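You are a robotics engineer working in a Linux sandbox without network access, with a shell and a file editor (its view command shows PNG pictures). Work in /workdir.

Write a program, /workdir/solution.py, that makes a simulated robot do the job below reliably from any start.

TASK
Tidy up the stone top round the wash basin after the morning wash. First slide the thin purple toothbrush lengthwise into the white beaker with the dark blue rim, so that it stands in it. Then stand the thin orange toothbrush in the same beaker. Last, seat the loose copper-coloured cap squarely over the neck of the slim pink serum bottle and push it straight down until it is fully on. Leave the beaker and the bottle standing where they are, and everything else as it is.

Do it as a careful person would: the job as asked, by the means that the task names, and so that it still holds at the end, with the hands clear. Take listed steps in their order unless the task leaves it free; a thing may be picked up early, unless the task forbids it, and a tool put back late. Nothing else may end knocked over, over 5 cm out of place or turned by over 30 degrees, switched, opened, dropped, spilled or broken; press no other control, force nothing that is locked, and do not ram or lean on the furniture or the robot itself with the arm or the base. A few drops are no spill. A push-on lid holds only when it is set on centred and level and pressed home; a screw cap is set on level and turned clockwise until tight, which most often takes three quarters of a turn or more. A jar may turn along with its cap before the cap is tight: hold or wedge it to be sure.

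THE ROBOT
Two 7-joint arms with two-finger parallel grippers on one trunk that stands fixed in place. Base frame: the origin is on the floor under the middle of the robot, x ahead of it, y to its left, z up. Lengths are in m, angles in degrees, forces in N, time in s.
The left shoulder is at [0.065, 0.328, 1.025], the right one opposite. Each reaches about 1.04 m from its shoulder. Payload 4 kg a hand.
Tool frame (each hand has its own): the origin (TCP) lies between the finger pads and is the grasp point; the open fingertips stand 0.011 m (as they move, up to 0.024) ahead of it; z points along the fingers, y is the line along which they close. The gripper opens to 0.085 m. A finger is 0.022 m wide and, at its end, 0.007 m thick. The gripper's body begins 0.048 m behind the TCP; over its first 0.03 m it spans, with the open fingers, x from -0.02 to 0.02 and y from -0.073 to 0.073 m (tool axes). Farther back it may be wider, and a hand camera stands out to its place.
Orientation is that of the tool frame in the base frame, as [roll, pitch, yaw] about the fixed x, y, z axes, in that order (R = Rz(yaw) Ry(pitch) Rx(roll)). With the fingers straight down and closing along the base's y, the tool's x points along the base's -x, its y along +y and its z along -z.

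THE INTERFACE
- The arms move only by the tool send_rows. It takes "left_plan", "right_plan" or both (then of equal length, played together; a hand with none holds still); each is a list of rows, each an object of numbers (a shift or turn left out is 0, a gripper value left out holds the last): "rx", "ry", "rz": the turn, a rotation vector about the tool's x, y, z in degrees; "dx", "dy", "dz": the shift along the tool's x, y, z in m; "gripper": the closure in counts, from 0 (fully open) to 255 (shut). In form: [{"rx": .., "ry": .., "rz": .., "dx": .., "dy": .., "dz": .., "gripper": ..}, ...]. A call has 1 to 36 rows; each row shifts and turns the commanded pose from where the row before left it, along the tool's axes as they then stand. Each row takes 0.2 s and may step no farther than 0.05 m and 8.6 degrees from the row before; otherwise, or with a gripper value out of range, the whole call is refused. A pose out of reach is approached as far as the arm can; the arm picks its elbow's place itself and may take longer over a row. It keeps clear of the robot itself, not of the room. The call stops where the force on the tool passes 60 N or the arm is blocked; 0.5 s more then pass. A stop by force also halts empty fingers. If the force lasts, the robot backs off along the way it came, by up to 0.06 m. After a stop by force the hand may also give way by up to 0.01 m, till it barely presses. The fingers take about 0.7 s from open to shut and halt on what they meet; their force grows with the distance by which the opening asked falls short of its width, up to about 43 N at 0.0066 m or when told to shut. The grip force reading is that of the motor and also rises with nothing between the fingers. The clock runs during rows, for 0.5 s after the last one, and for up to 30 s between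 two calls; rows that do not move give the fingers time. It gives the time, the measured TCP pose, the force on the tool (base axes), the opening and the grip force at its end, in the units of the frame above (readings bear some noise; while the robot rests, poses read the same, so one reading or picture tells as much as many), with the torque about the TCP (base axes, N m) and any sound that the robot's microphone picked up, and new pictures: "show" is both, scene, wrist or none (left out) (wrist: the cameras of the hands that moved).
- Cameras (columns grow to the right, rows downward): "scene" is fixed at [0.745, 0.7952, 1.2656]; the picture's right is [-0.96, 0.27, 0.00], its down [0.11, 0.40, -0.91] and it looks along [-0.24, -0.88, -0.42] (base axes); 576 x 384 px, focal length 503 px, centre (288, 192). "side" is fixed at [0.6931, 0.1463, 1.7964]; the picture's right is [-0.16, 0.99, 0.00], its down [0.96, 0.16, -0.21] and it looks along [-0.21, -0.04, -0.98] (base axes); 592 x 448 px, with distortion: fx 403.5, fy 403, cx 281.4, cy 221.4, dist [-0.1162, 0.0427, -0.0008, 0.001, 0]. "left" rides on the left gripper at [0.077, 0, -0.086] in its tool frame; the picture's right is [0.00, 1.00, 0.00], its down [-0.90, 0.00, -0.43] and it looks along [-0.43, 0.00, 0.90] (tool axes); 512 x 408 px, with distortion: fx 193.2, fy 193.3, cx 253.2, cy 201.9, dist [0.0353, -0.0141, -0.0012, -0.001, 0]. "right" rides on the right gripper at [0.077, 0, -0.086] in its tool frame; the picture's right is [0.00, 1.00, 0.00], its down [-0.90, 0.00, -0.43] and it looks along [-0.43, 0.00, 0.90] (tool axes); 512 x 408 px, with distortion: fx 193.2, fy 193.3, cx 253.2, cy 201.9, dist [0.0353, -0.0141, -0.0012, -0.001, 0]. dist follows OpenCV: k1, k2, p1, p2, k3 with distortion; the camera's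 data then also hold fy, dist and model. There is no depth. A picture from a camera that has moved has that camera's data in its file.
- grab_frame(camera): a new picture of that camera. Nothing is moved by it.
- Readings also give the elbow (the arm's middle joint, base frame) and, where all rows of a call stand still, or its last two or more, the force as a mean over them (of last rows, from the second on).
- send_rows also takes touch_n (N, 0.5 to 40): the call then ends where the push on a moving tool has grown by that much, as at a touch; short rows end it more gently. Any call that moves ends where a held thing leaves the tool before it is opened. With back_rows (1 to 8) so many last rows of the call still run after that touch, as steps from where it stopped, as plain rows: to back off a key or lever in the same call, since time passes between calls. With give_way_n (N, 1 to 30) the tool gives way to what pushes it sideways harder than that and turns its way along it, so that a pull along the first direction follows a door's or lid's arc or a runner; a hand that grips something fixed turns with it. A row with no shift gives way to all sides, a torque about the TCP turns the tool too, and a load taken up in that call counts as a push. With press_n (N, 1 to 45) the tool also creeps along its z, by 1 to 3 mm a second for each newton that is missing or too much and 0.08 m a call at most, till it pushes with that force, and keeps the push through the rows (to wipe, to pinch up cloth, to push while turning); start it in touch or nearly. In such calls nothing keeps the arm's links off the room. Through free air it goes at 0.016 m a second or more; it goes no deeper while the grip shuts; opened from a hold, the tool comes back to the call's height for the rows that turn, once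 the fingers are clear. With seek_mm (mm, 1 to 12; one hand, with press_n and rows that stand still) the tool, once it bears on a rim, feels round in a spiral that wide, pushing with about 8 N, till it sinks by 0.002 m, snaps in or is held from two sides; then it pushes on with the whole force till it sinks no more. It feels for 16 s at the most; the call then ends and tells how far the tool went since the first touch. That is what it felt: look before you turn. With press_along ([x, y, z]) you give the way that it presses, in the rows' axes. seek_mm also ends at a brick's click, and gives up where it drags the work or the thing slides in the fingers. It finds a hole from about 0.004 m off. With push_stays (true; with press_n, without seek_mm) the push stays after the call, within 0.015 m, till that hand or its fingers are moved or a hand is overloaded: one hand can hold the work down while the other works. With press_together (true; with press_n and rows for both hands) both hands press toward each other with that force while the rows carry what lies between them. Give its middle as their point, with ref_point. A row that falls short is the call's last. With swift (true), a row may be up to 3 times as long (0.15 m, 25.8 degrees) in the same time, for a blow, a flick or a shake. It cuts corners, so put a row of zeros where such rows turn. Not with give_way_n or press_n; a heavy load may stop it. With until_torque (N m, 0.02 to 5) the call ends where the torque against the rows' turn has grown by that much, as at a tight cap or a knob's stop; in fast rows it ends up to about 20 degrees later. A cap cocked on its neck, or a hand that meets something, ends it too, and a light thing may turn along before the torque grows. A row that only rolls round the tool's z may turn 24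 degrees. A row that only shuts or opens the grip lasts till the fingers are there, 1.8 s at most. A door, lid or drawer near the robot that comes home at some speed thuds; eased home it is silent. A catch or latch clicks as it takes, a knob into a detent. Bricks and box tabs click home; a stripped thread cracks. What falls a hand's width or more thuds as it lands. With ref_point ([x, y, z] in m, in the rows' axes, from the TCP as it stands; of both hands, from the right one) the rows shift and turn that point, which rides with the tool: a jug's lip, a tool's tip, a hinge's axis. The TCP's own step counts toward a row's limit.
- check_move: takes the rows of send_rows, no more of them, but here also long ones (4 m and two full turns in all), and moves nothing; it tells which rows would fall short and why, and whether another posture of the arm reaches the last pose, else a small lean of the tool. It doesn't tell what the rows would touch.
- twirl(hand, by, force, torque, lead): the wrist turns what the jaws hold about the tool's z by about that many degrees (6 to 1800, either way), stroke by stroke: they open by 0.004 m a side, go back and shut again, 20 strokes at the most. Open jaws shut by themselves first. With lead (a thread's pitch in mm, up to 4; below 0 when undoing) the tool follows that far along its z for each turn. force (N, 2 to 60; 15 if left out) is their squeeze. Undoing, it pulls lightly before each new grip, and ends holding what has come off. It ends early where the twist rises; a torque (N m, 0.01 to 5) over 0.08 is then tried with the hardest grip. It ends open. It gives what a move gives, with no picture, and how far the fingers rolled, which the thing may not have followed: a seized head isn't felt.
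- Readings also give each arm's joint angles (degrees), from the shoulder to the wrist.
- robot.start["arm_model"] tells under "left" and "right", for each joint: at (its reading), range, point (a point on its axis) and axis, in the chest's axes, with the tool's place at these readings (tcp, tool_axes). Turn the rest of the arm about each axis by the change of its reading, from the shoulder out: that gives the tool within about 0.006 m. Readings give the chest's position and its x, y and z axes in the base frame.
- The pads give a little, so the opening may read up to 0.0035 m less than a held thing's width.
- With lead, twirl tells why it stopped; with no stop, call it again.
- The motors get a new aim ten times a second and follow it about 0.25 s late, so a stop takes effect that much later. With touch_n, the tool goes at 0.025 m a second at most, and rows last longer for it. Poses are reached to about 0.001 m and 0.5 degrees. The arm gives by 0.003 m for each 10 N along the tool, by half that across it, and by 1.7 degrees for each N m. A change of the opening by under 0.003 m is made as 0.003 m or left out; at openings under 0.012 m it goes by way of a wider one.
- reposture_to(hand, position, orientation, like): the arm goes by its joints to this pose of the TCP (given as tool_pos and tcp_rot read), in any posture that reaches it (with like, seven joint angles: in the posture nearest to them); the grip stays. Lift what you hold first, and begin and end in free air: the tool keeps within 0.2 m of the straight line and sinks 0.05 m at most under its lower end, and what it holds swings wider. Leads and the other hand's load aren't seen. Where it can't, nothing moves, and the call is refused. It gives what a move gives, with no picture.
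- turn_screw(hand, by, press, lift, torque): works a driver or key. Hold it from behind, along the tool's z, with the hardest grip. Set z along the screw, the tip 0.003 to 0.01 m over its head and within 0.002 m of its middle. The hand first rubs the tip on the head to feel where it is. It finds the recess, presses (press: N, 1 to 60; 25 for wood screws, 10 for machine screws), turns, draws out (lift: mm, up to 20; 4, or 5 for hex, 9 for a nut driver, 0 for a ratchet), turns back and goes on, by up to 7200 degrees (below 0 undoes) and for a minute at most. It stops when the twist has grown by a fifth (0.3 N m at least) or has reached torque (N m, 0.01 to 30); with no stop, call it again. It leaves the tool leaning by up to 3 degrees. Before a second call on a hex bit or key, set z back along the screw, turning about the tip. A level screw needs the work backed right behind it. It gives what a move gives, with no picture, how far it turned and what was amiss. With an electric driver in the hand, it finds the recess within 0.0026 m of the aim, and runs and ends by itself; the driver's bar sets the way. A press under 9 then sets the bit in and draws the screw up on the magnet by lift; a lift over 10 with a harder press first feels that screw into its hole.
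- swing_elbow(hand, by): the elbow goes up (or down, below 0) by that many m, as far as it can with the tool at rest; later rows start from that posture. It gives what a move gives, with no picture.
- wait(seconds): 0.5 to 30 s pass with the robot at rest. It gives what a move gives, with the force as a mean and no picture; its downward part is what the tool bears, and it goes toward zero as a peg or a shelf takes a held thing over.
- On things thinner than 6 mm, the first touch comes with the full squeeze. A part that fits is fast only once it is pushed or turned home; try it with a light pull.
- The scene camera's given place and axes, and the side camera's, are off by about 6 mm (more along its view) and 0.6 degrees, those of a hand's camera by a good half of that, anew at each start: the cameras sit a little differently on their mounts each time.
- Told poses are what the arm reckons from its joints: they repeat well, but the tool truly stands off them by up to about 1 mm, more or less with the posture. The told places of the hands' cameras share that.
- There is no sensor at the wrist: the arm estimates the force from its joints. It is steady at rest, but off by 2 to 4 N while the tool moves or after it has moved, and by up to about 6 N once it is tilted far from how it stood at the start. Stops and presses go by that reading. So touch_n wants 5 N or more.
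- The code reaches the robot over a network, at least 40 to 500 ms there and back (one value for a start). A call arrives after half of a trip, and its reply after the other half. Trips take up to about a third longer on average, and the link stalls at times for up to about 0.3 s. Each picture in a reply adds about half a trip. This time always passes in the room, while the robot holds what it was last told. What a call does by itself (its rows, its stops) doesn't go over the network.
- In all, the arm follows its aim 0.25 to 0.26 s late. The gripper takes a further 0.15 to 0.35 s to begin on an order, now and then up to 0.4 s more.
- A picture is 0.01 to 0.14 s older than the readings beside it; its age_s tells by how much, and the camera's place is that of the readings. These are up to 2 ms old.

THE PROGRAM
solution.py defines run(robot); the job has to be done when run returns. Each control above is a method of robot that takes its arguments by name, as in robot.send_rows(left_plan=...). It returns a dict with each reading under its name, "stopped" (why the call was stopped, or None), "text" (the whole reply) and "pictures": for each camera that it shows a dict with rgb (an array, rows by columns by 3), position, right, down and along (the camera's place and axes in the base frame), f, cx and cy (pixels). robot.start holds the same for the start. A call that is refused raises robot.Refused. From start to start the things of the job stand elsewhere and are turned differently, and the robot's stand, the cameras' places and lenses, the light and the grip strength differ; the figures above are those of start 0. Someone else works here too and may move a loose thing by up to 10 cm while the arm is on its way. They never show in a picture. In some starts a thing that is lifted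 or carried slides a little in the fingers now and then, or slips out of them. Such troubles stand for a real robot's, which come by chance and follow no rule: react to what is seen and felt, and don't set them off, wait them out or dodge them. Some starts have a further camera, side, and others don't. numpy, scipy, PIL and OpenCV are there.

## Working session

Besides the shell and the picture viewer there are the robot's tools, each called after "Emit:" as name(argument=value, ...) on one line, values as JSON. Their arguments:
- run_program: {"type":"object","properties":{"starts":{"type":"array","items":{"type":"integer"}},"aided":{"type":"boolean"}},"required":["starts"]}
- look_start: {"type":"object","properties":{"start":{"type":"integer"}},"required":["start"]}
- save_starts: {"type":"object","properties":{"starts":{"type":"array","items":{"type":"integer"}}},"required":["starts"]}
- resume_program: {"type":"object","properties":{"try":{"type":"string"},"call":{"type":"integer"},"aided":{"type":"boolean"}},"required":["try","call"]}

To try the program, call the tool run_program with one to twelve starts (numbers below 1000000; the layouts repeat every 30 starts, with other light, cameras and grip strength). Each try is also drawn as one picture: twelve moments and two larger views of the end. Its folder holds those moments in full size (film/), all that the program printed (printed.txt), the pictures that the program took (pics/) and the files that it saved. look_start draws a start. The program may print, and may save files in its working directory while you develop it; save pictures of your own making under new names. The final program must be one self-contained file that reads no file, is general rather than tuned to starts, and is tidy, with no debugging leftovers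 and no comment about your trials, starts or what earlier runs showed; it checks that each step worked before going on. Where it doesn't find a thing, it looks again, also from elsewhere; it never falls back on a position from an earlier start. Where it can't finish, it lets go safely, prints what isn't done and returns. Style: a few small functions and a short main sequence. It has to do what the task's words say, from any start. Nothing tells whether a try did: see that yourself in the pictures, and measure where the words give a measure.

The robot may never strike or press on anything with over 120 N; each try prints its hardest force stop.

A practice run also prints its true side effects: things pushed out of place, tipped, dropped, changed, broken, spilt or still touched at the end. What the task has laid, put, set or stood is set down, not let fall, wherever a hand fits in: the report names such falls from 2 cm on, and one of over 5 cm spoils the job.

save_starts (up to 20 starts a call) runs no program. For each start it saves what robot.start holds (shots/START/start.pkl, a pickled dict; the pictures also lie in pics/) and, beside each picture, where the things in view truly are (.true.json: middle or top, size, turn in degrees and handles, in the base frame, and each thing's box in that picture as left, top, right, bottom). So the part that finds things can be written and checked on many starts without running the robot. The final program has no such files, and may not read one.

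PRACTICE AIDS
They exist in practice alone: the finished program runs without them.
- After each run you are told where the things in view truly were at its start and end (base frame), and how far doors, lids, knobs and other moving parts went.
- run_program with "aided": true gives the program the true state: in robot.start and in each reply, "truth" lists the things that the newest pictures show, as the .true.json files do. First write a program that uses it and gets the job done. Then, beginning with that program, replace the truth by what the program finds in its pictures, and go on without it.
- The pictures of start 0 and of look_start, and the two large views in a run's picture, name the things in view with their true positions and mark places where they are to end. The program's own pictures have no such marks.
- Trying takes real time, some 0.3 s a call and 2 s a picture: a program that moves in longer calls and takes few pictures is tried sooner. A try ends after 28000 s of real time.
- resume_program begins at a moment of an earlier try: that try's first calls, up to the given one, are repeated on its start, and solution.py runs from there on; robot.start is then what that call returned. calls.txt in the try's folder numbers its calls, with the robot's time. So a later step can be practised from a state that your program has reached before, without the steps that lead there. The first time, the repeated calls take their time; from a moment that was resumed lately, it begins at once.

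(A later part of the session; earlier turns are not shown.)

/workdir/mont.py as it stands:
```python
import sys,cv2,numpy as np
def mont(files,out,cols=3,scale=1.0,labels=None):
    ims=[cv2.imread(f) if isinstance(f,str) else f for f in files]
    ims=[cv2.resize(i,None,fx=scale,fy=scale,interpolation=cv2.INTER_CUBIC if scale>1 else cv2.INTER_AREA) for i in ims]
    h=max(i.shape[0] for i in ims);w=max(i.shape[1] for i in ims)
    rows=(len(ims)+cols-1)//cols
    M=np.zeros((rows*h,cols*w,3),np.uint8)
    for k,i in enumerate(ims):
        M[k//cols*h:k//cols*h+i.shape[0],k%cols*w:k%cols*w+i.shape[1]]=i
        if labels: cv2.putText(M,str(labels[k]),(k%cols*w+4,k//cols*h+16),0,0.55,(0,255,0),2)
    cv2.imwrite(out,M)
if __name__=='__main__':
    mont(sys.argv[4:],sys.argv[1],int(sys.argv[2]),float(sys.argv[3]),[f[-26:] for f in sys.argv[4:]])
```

View /workdir/tmp/a.png

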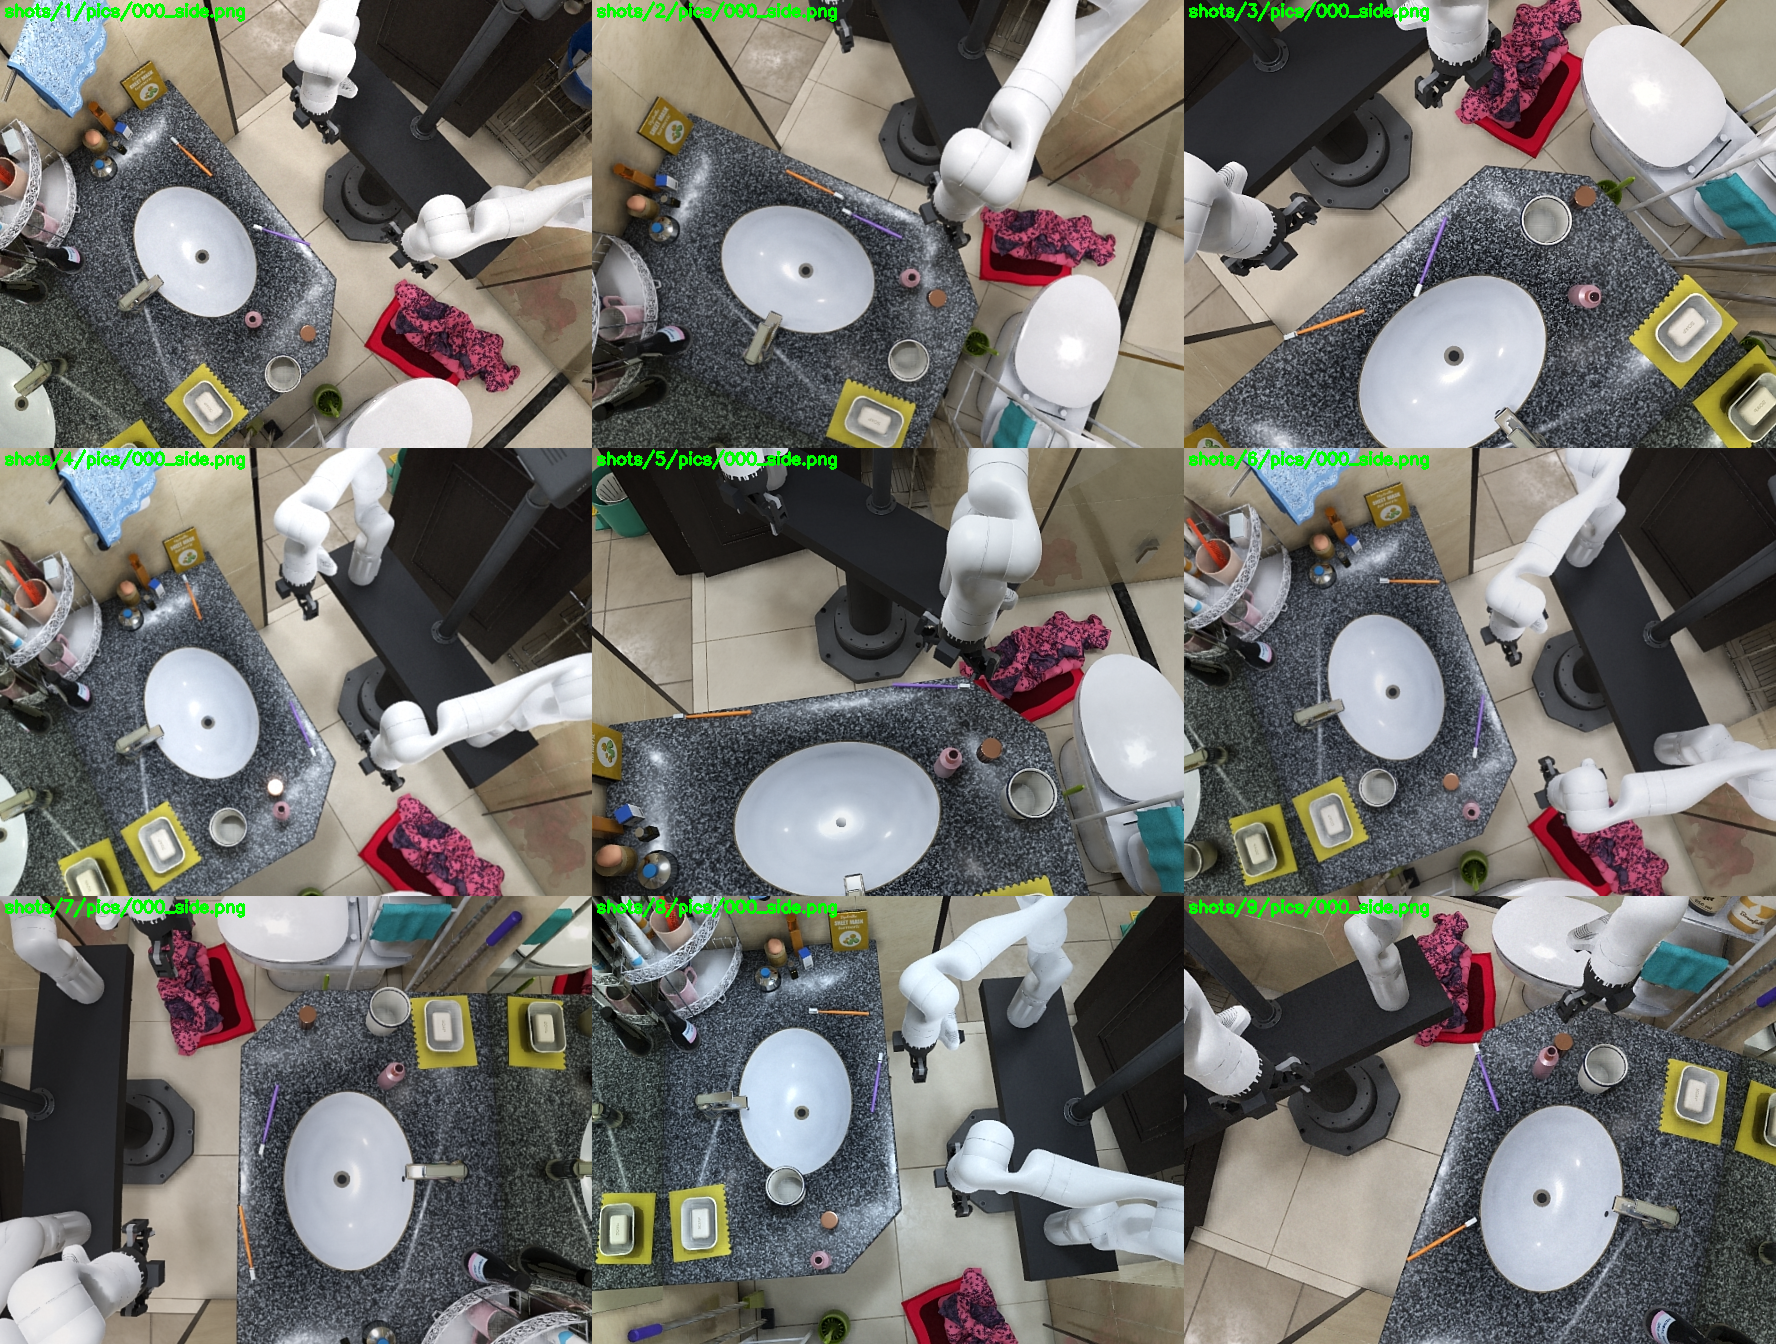

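View /workdir/tmp/b.png

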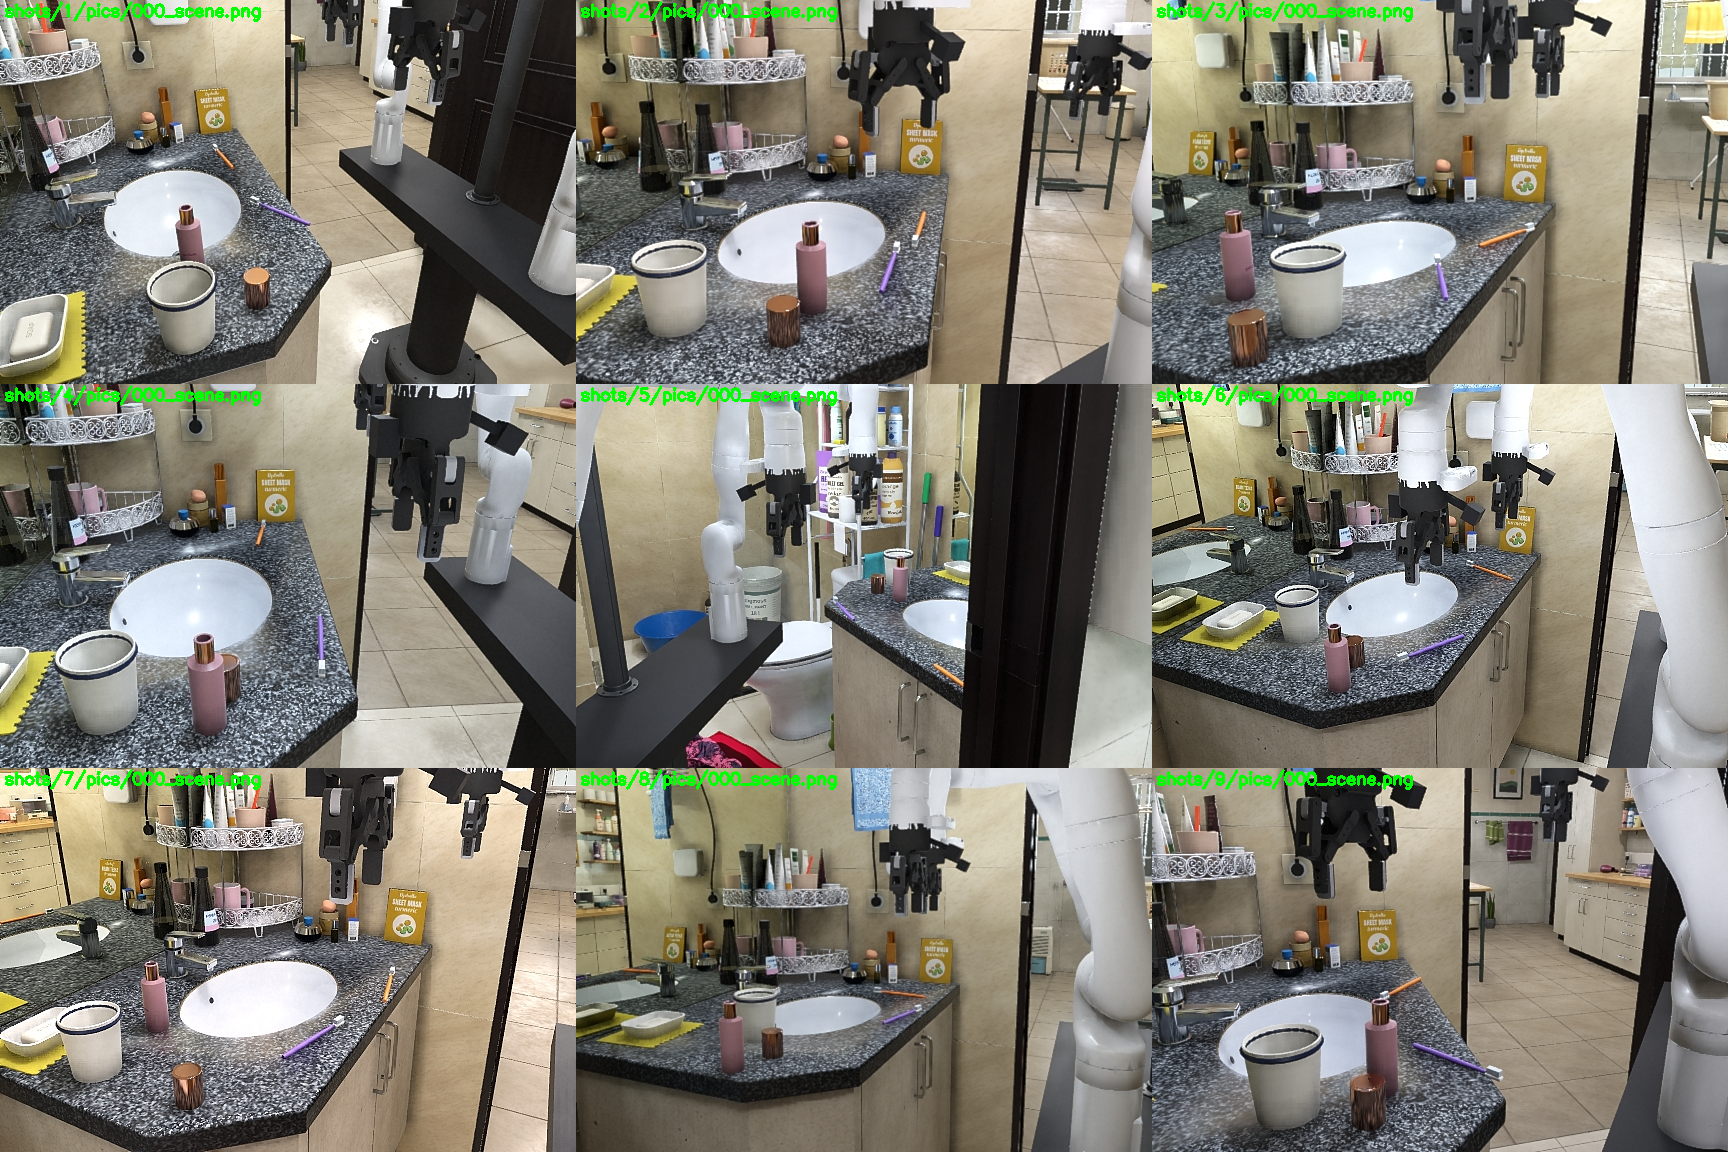

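Emit:
save_starts(starts=[20,21,22,23,24,25,26,27,28,29,30,31,32,33,34,35,36,37,38,39])

```text
shots/20: start.pkl, pics/000_scene.true.json, pics/000_right.true.json, pics/000_left.true.json, pics/000_side.true.json
shots/21: start.pkl, pics/000_scene.true.json, pics/000_right.true.json, pics/000_left.true.json, pics/000_side.true.json
shots/22: start.pkl, pics/000_scene.true.json, pics/000_right.true.json, pics/000_left.true.json, pics/000_side.true.json
shots/23: start.pkl, pics/000_scene.true.json, pics/000_right.true.json, pics/000_left.true.json, pics/000_side.true.json
shots/24: start.pkl, pics/000_scene.true.json, pics/000_right.true.json, pics/000_left.true.json, pics/000_side.true.json
shots/25: start.pkl, pics/000_scene.true.json, pics/000_right.true.json, pics/000_left.true.json, pics/000_side.true.json
shots/26: start.pkl, pics/000_scene.true.json, pics/000_right.true.json, pics/000_left.true.json, pics/000_side.true.json
shots/27: start.pkl, pics/000_scene.true.json, pics/000_right.true.json, pics/000_left.true.json, pics/000_side.true.json
shots/28: start.pkl, pics/000_scene.true.json, pics/000_right.true.json, pics/000_left.true.json, pics/000_side.true.json
shots/29: start.pkl, pics/000_scene.true.json, pics/000_right.true.json, pics/000_left.true.json, pics/000_side.true.json
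shots/30: start.pkl, pics/000_scene.true.json, pics/000_right.true.json, pics/000_left.true.json, pics/000_side.true.json
shots/31: start.pkl, pics/000_scene.true.json, pics/000_right.true.json, pics/000_left.true.json, pics/000_side.true.json
shots/32: start.pkl, pics/000_scene.true.json, pics/000_right.true.json, pics/000_left.true.json, pics/000_side.true.json
shots/33: start.pkl, pics/000_scene.true.json, pics/000_right.true.json, pics/000_left.true.json, pics/000_side.true.json
shots/34: start.pkl, pics/000_scene.true.json, pics/000_right.true.json, pics/000_left.true.json, pics/000_side.true.json
shots/35: start.pkl, pics/000_scene.true.json, pics/000_right.true.json, pics/000_left.true.json, pics/000_side.true.json
shots/36: start.pkl, pics/000_scene.true.json, pics/000_right.true.json, pics/000_left.true.json, pics/000_side.true.json
shots/37: start.pkl, pics/000_scene.true.json, pics/000_right.true.json, pics/000_left.true.json, pics/000_side.true.json
shots/38: start.pkl, pics/000_scene.true.json, pics/000_right.true.json, pics/000_left.true.json, pics/000_side.true.json
shots/39: start.pkl, pics/000_scene.true.json, pics/000_right.true.json, pics/000_left.true.json, pics/000_side.true.json
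```

```bash
cd /workdir
cat > summ.py <<'E'
import json,pickle,glob,sys,os
for s in sorted(int(x) for x in os.listdir('shots')):
    if s<int(sys.argv[1]): continue
    st=pickle.load(open(f'shots/{s}/start.pkl','rb'))
    seen={}
    for f in glob.glob(f'shots/{s}/pics/*.true.json'):
        for t in json.load(open(f))['things']:
            if t['name'] in('toothbrush','white beaker','serum cap','serum bottle'): seen[(t['name'],str(t.get('centre',t.get('top'))))]=t
    print(s,'side' in st['pictures'],' '.join(f"{t['name'][-5:]}{t.get('centre',t.get('top'))[:2]}{int(t['yaw']) if 'brush' in t['name'] or 'cap' in t['name'] else ''}" for k,t in sorted(seen.items())))
E
python3 summ.py 20
python3 - <<'E'
import cv2
from mont import mont
def crop(f,x0,y0,w,h): return cv2.imread(f)[y0:y0+h,x0:x0+w]
mont([crop('shots/9/pics/000_scene.png',70,190,300,185),crop('shots/2/pics/000_scene.png',50,190,310,185),crop('shots/1/pics/000_scene.png',100,180,300,185),crop('shots/3/pics/000_scene.png',60,190,330,185)],'tmp/a.png',2,2.7)
E
```

```text
20 True ottle[0.849, 0.049] m cap[0.69, 0.161]-90 brush[0.566, -0.279]108 brush[0.572, -0.045]99 eaker[0.822, 0.179]
21 True ottle[0.667, 0.146] m cap[0.69, 0.217]-90 brush[0.572, 0.136]112 brush[0.597, -0.41]-162 eaker[0.863, 0.306]
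22 True ottle[0.768, 0.25] brush[0.546, -0.094]97 brush[0.571, -0.344]-117 eaker[0.887, 0.199]
23 True ottle[0.772, 0.291] m cap[0.69, 0.203]-90 brush[0.551, -0.168]-118 brush[0.604, -0.354]-99 eaker[0.812, 0.172]
24 True ottle[0.569, -0.439] m cap[0.643, -0.404]-135 brush[0.18, -0.725]-128 brush[0.273, -0.518]54 eaker[0.766, -0.418]
25 True ottle[0.671, 0.128] m cap[0.647, 0.25]-90 brush[0.556, -0.102]-77 brush[0.559, 0.142]-87 eaker[0.754, 0.242]
26 True ottle[0.741, 0.157] brush[0.611, -0.248]31 brush[0.63, 0.063]-78 eaker[0.833, 0.272]
27 True ottle[0.67, 0.096] m cap[0.69, 0.196]-90 brush[0.558, -0.466]-101 brush[0.569, -0.032]69 eaker[0.793, 0.156]
28 True ottle[0.706, 0.319] m cap[0.69, 0.205]-90 brush[0.551, -0.315]62 brush[0.58, -0.011]81 eaker[0.804, 0.198]
29 True ottle[0.71, 0.101] m cap[0.69, 0.213]-90 brush[0.501, -0.331]-90 brush[0.53, -0.057]-97 eaker[0.897, 0.238]
30 True ottle[0.678, 0.222] m cap[0.651, 0.3]-90 brush[0.509, -0.111]-96 brush[0.625, 0.152]-2 eaker[0.801, 0.227]
31 True ottle[0.758, 0.125] m cap[0.667, 0.25]-90 brush[0.54, -0.014]-58 brush[0.597, -0.382]-84 eaker[0.788, 0.286]
32 True ottle[0.417, 0.607] m cap[0.368, 0.678]-45 brush[0.452, 0.435]-47 brush[0.561, 0.274]133 eaker[0.493, 0.784]
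33 True ottle[0.834, 0.144] m cap[0.69, 0.284]-90 brush[0.526, -0.289]-113 brush[0.568, -0.03]-63 eaker[0.672, 0.182]
34 True ottle[0.708, 0.234] m cap[0.69, 0.17]-90 brush[0.535, 0.054]83 brush[0.621, -0.503]-98 eaker[0.848, 0.203]
35 True ottle[0.505, 0.564] m cap[0.424, 0.623]-45 brush[0.363, 0.437]124 brush[0.711, 0.076]-49
36 True ottle[0.668, 0.259] m cap[0.69, 0.171]-90 brush[0.563, 0.057]60 brush[0.593, -0.414]-23 eaker[0.871, 0.114]
37 True ottle[0.863, 0.044] brush[0.518, -0.348]-79 brush[0.571, -0.052]-104 eaker[0.858, 0.201]
38 True ottle[0.717, 0.35] brush[0.533, -0.122]-104 brush[0.623, -0.351]-8 eaker[0.791, 0.161]
39 True ottle[0.448, 0.56] m cap[0.42, 0.626]-45 brush[0.401, 0.433]171 brush[0.69, 0.166]93 eaker[0.523, 0.665]
```

View /workdir/tmp/a.png

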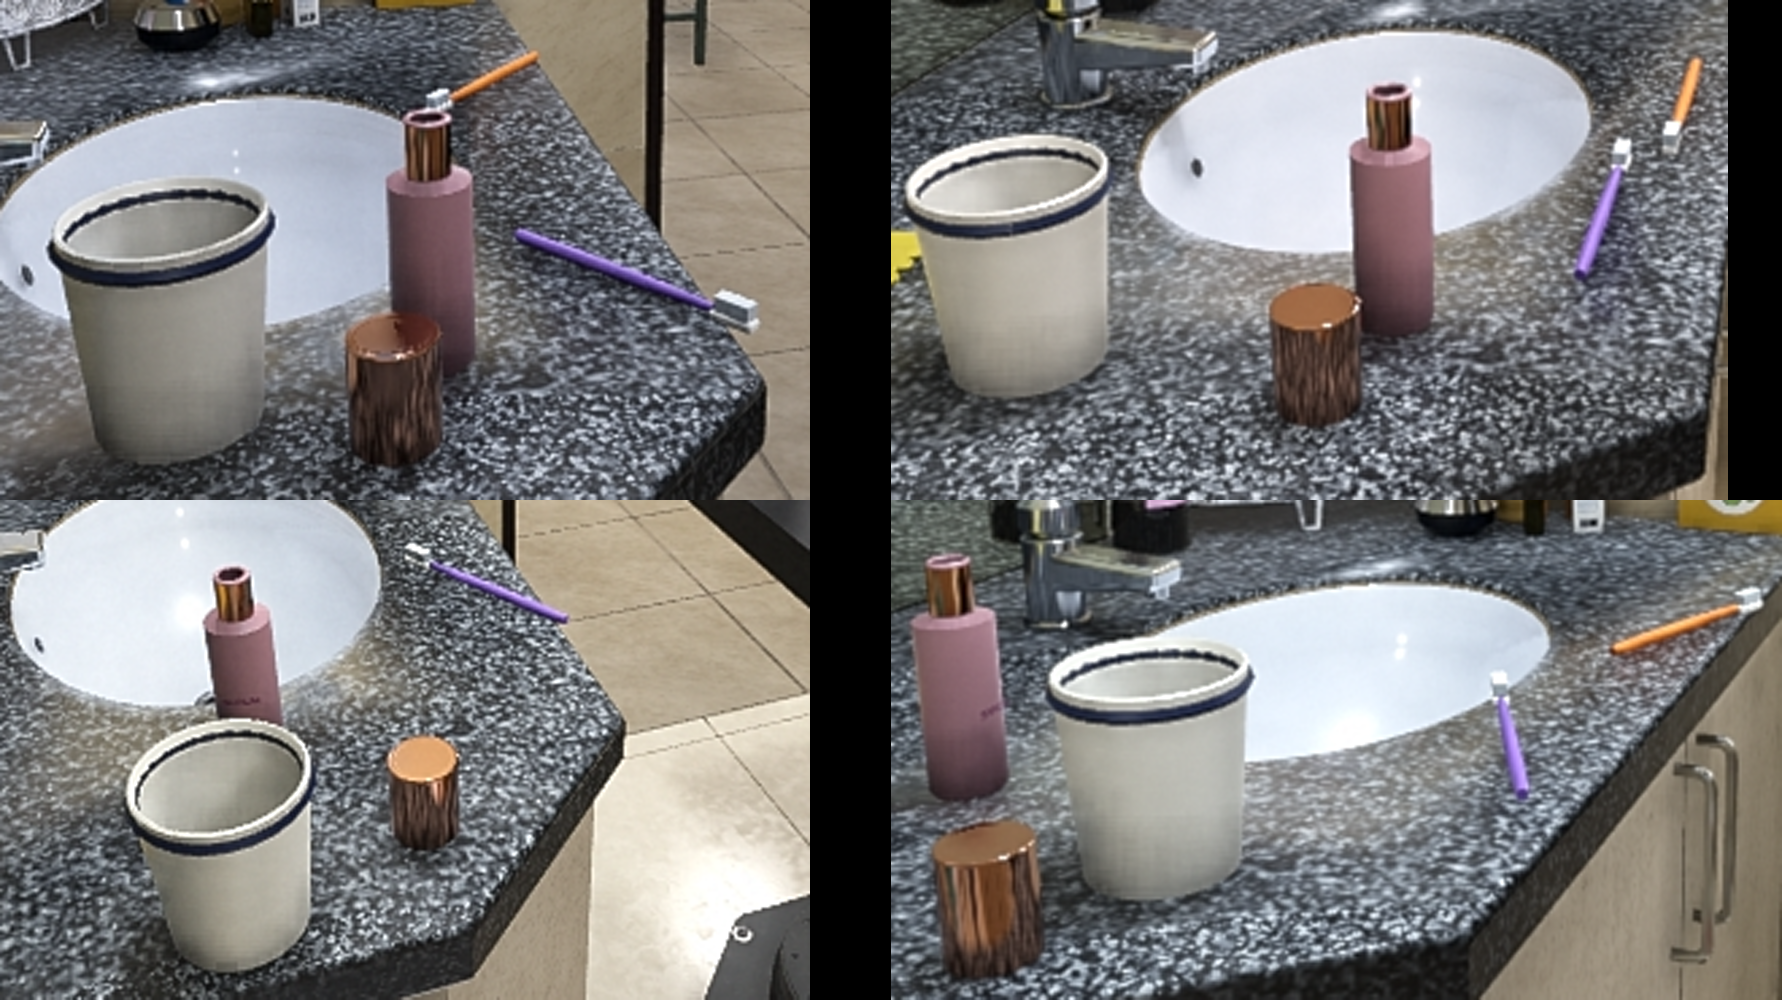

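```bash
cd /workdir; python3 mont.py tmp/a.png 3 1 shots/24/pics/000_{side,scene,right,left}.png shots/12/pics/000_{side,left}.png shots/{13,16,22}/pics/000_side.png
```

```text
(no output)
```

View /workdir/tmp/a.png

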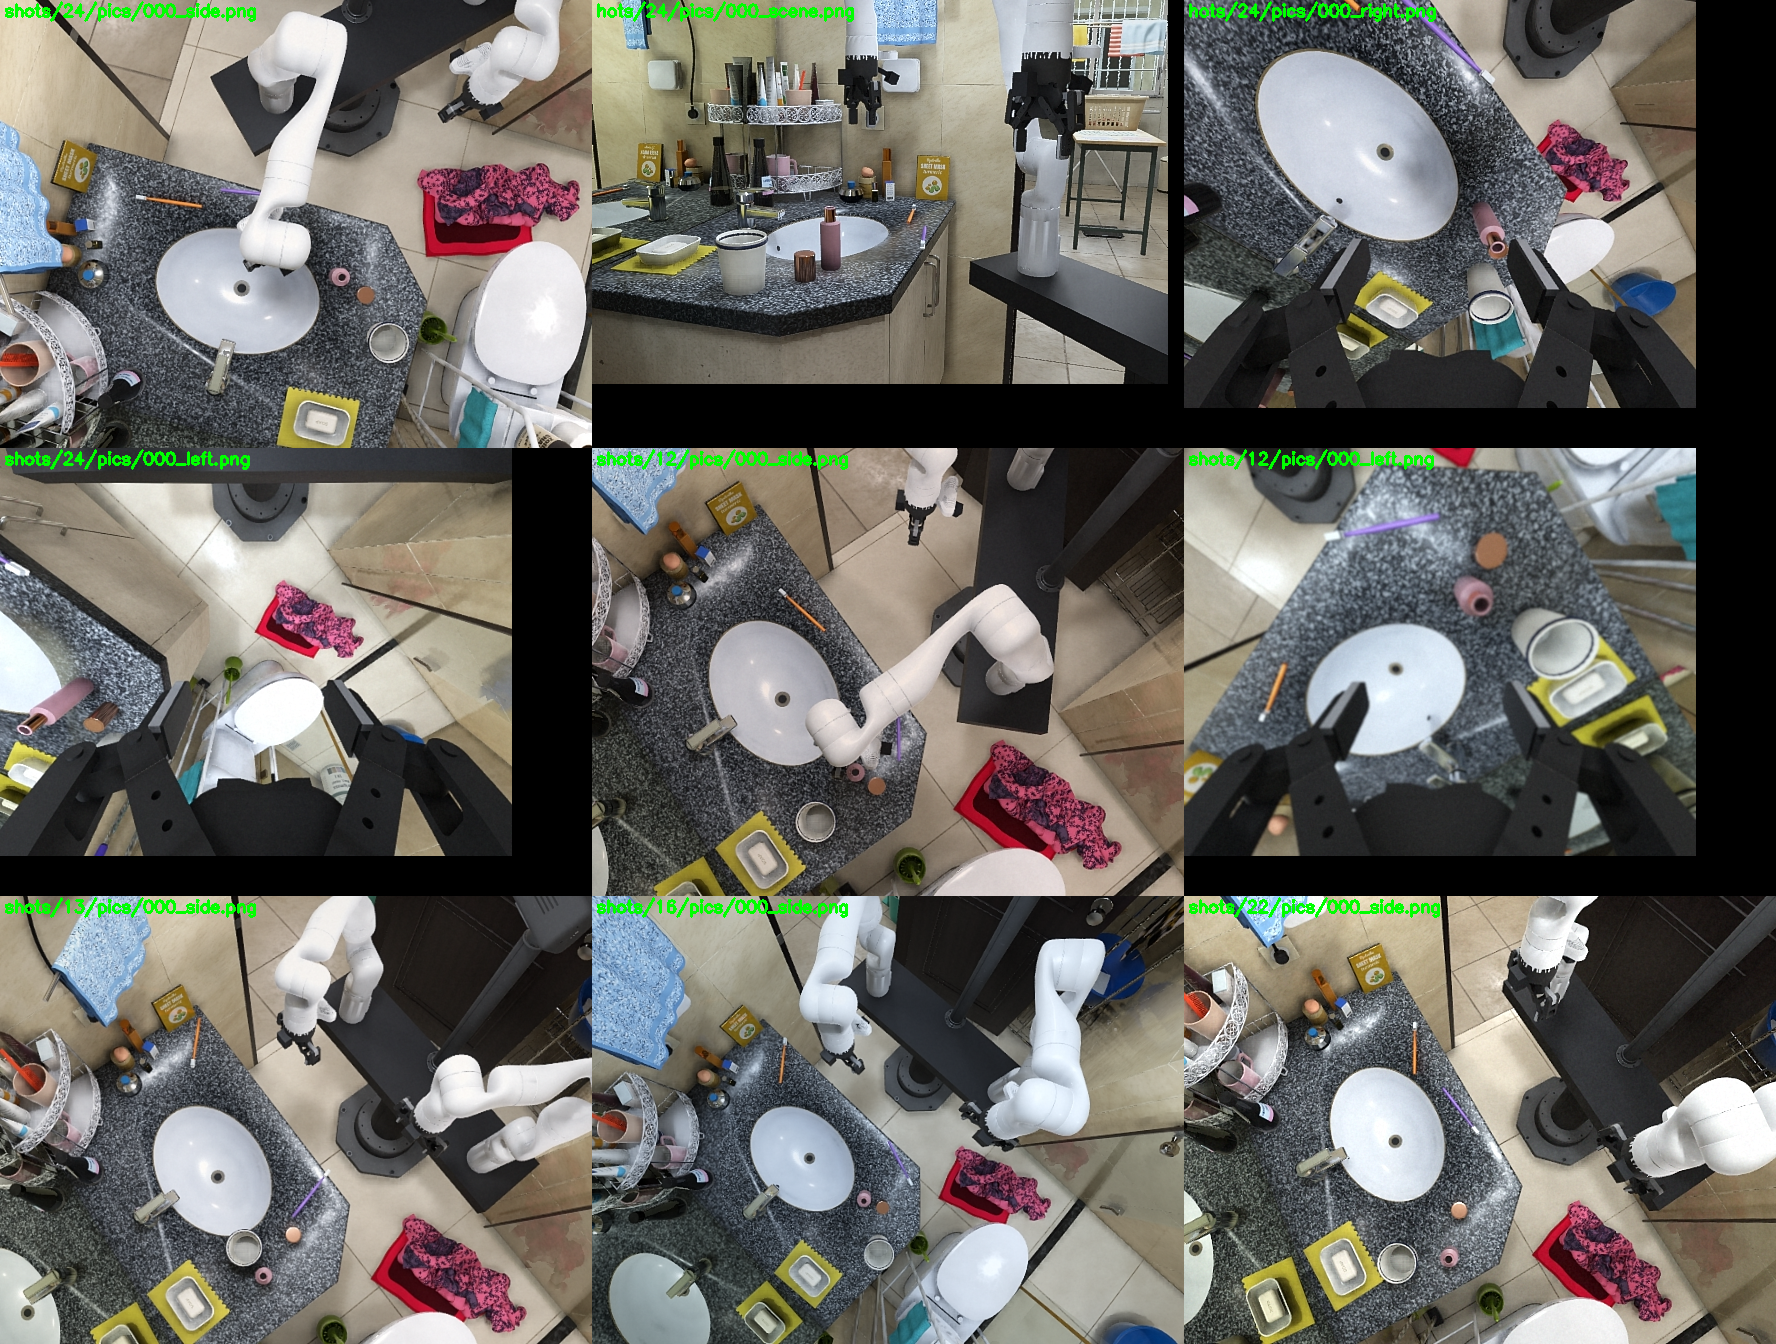

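```bash
cd /workdir
cat > dev.py <<'E'
import pickle,json,glob,numpy as np,cv2
from mont import mont
def load(s): return pickle.load(open(f'/workdir/shots/{s}/start.pkl','rb'))
def project(pic,P):
    d=np.asarray(P,float)-pic['position']
    z=d@pic['along'];z=np.where(z>0.01,z,np.nan)
    x=d@pic['right']/z;y=d@pic['down']/z
    k1,k2,p1,p2,k3=pic.get('dist',np.zeros(5))
    r=x*x+y*y; r=np.where(r<3.2,r,np.nan)
    g=1+k1*r+k2*r*r+k3*r**3
    u=x*g+2*p1*x*y+p2*(r+2*x*x);v=y*g+p1*(r+2*y*y)+2*p2*x*y
    return np.nan_to_num(np.stack([pic['f']*u+pic['cx'],pic.get('fy',pic['f'])*v+pic['cy']],-1),nan=-1e4)
def ortho(pic,z=0.804,res=0.003,xr=(-0.2,1.4),yr=(-1.1,1.1)):
    X,Y=np.meshgrid(np.arange(xr[1],xr[0],-res),np.arange(yr[1],yr[0],-res),indexing='ij')
    uv=project(pic,np.stack([X,Y,np.full_like(X,z)],-1)).astype(np.float32)
    im=cv2.remap(pic['rgb'][...,::-1].copy(),uv[...,0],uv[...,1],cv2.INTER_LINEAR)
    for x in np.arange(-0.2,1.41,0.2):
        r=int((xr[1]-x)/res);cv2.line(im,(0,r),(9999,r),(0,160,0),1);cv2.putText(im,f'{x:.1f}',(0,r),0,0.4,(0,255,255))
    for y in np.arange(-1,1.1,0.2):
        c=int((yr[1]-y)/res);cv2.line(im,(c,0),(c,9999),(0,160,0),1);cv2.putText(im,f'{y:.1f}',(c,30),0,0.4,(0,255,255))
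    return im
E
python3 - <<'E'
from dev import *
S=[4,16,12,24]
mont([ortho(load(s)['pictures']['side']) for s in S],'tmp/a.png',2,1.1,S)
for s in range(0,40,3):
    p=load(s)['pictures']; print(s,[(k,p[k]['rgb'].shape[:2],p[k]['f']) for k in p])
E
```

```text
0 [('scene', (384, 576), 502.7), ('right', (408, 512), 193.2), ('left', (408, 512), 193.2), ('side', (448, 592), 403.5)]
3 [('scene', (384, 576), 527.5), ('right', (408, 512), 193.2), ('left', (408, 512), 193.2), ('side', (448, 592), 496.2)]
6 [('scene', (384, 576), 527.5), ('right', (408, 512), 193.2), ('left', (408, 512), 193.2), ('side', (448, 592), 502.9)]
9 [('scene', (384, 576), 454.9), ('right', (408, 512), 193.2), ('left', (408, 512), 193.2), ('side', (448, 592), 441.8)]
12 [('scene', (384, 576), 526.5), ('right', (408, 512), 193.2), ('left', (408, 512), 193.2), ('side', (448, 592), 523.5)]
15 [('scene', (384, 576), 527.5), ('right', (408, 512), 193.2), ('left', (408, 512), 193.2), ('side', (448, 592), 358.4)]
18 [('scene', (384, 576), 527.5), ('right', (408, 512), 193.2), ('left', (408, 512), 193.2), ('side', (448, 592), 384.3)]
21 [('scene', (384, 576), 447.8), ('right', (408, 512), 193.2), ('left', (408, 512), 193.2), ('side', (448, 592), 310.8)]
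24 [('scene', (384, 576), 527.5), ('right', (408, 512), 193.2), ('left', (408, 512), 193.2), ('side', (448, 592), 556.5)]
27 [('scene', (384, 576), 527.5), ('right', (408, 512), 193.2), ('left', (408, 512), 193.2), ('side', (448, 592), 382.0)]
30 [('scene', (384, 576), 527.5), ('right', (408, 512), 193.2), ('left', (408, 512), 193.2), ('side', (448, 592), 399.1)]
33 [('scene', (384, 576), 507.1), ('right', (408, 512), 193.2), ('left', (408, 512), 193.2), ('side', (448, 592), 366.7)]
36 [('scene', (384, 576), 527.5), ('right', (408, 512), 193.2), ('left', (408, 512), 193.2), ('side', (448, 592), 369.8)]
39 [('scene', (384, 576), 527.5), ('right', (408, 512), 193.2), ('left', (408, 512), 193.2), ('side', (448, 592), 556.5)]
```

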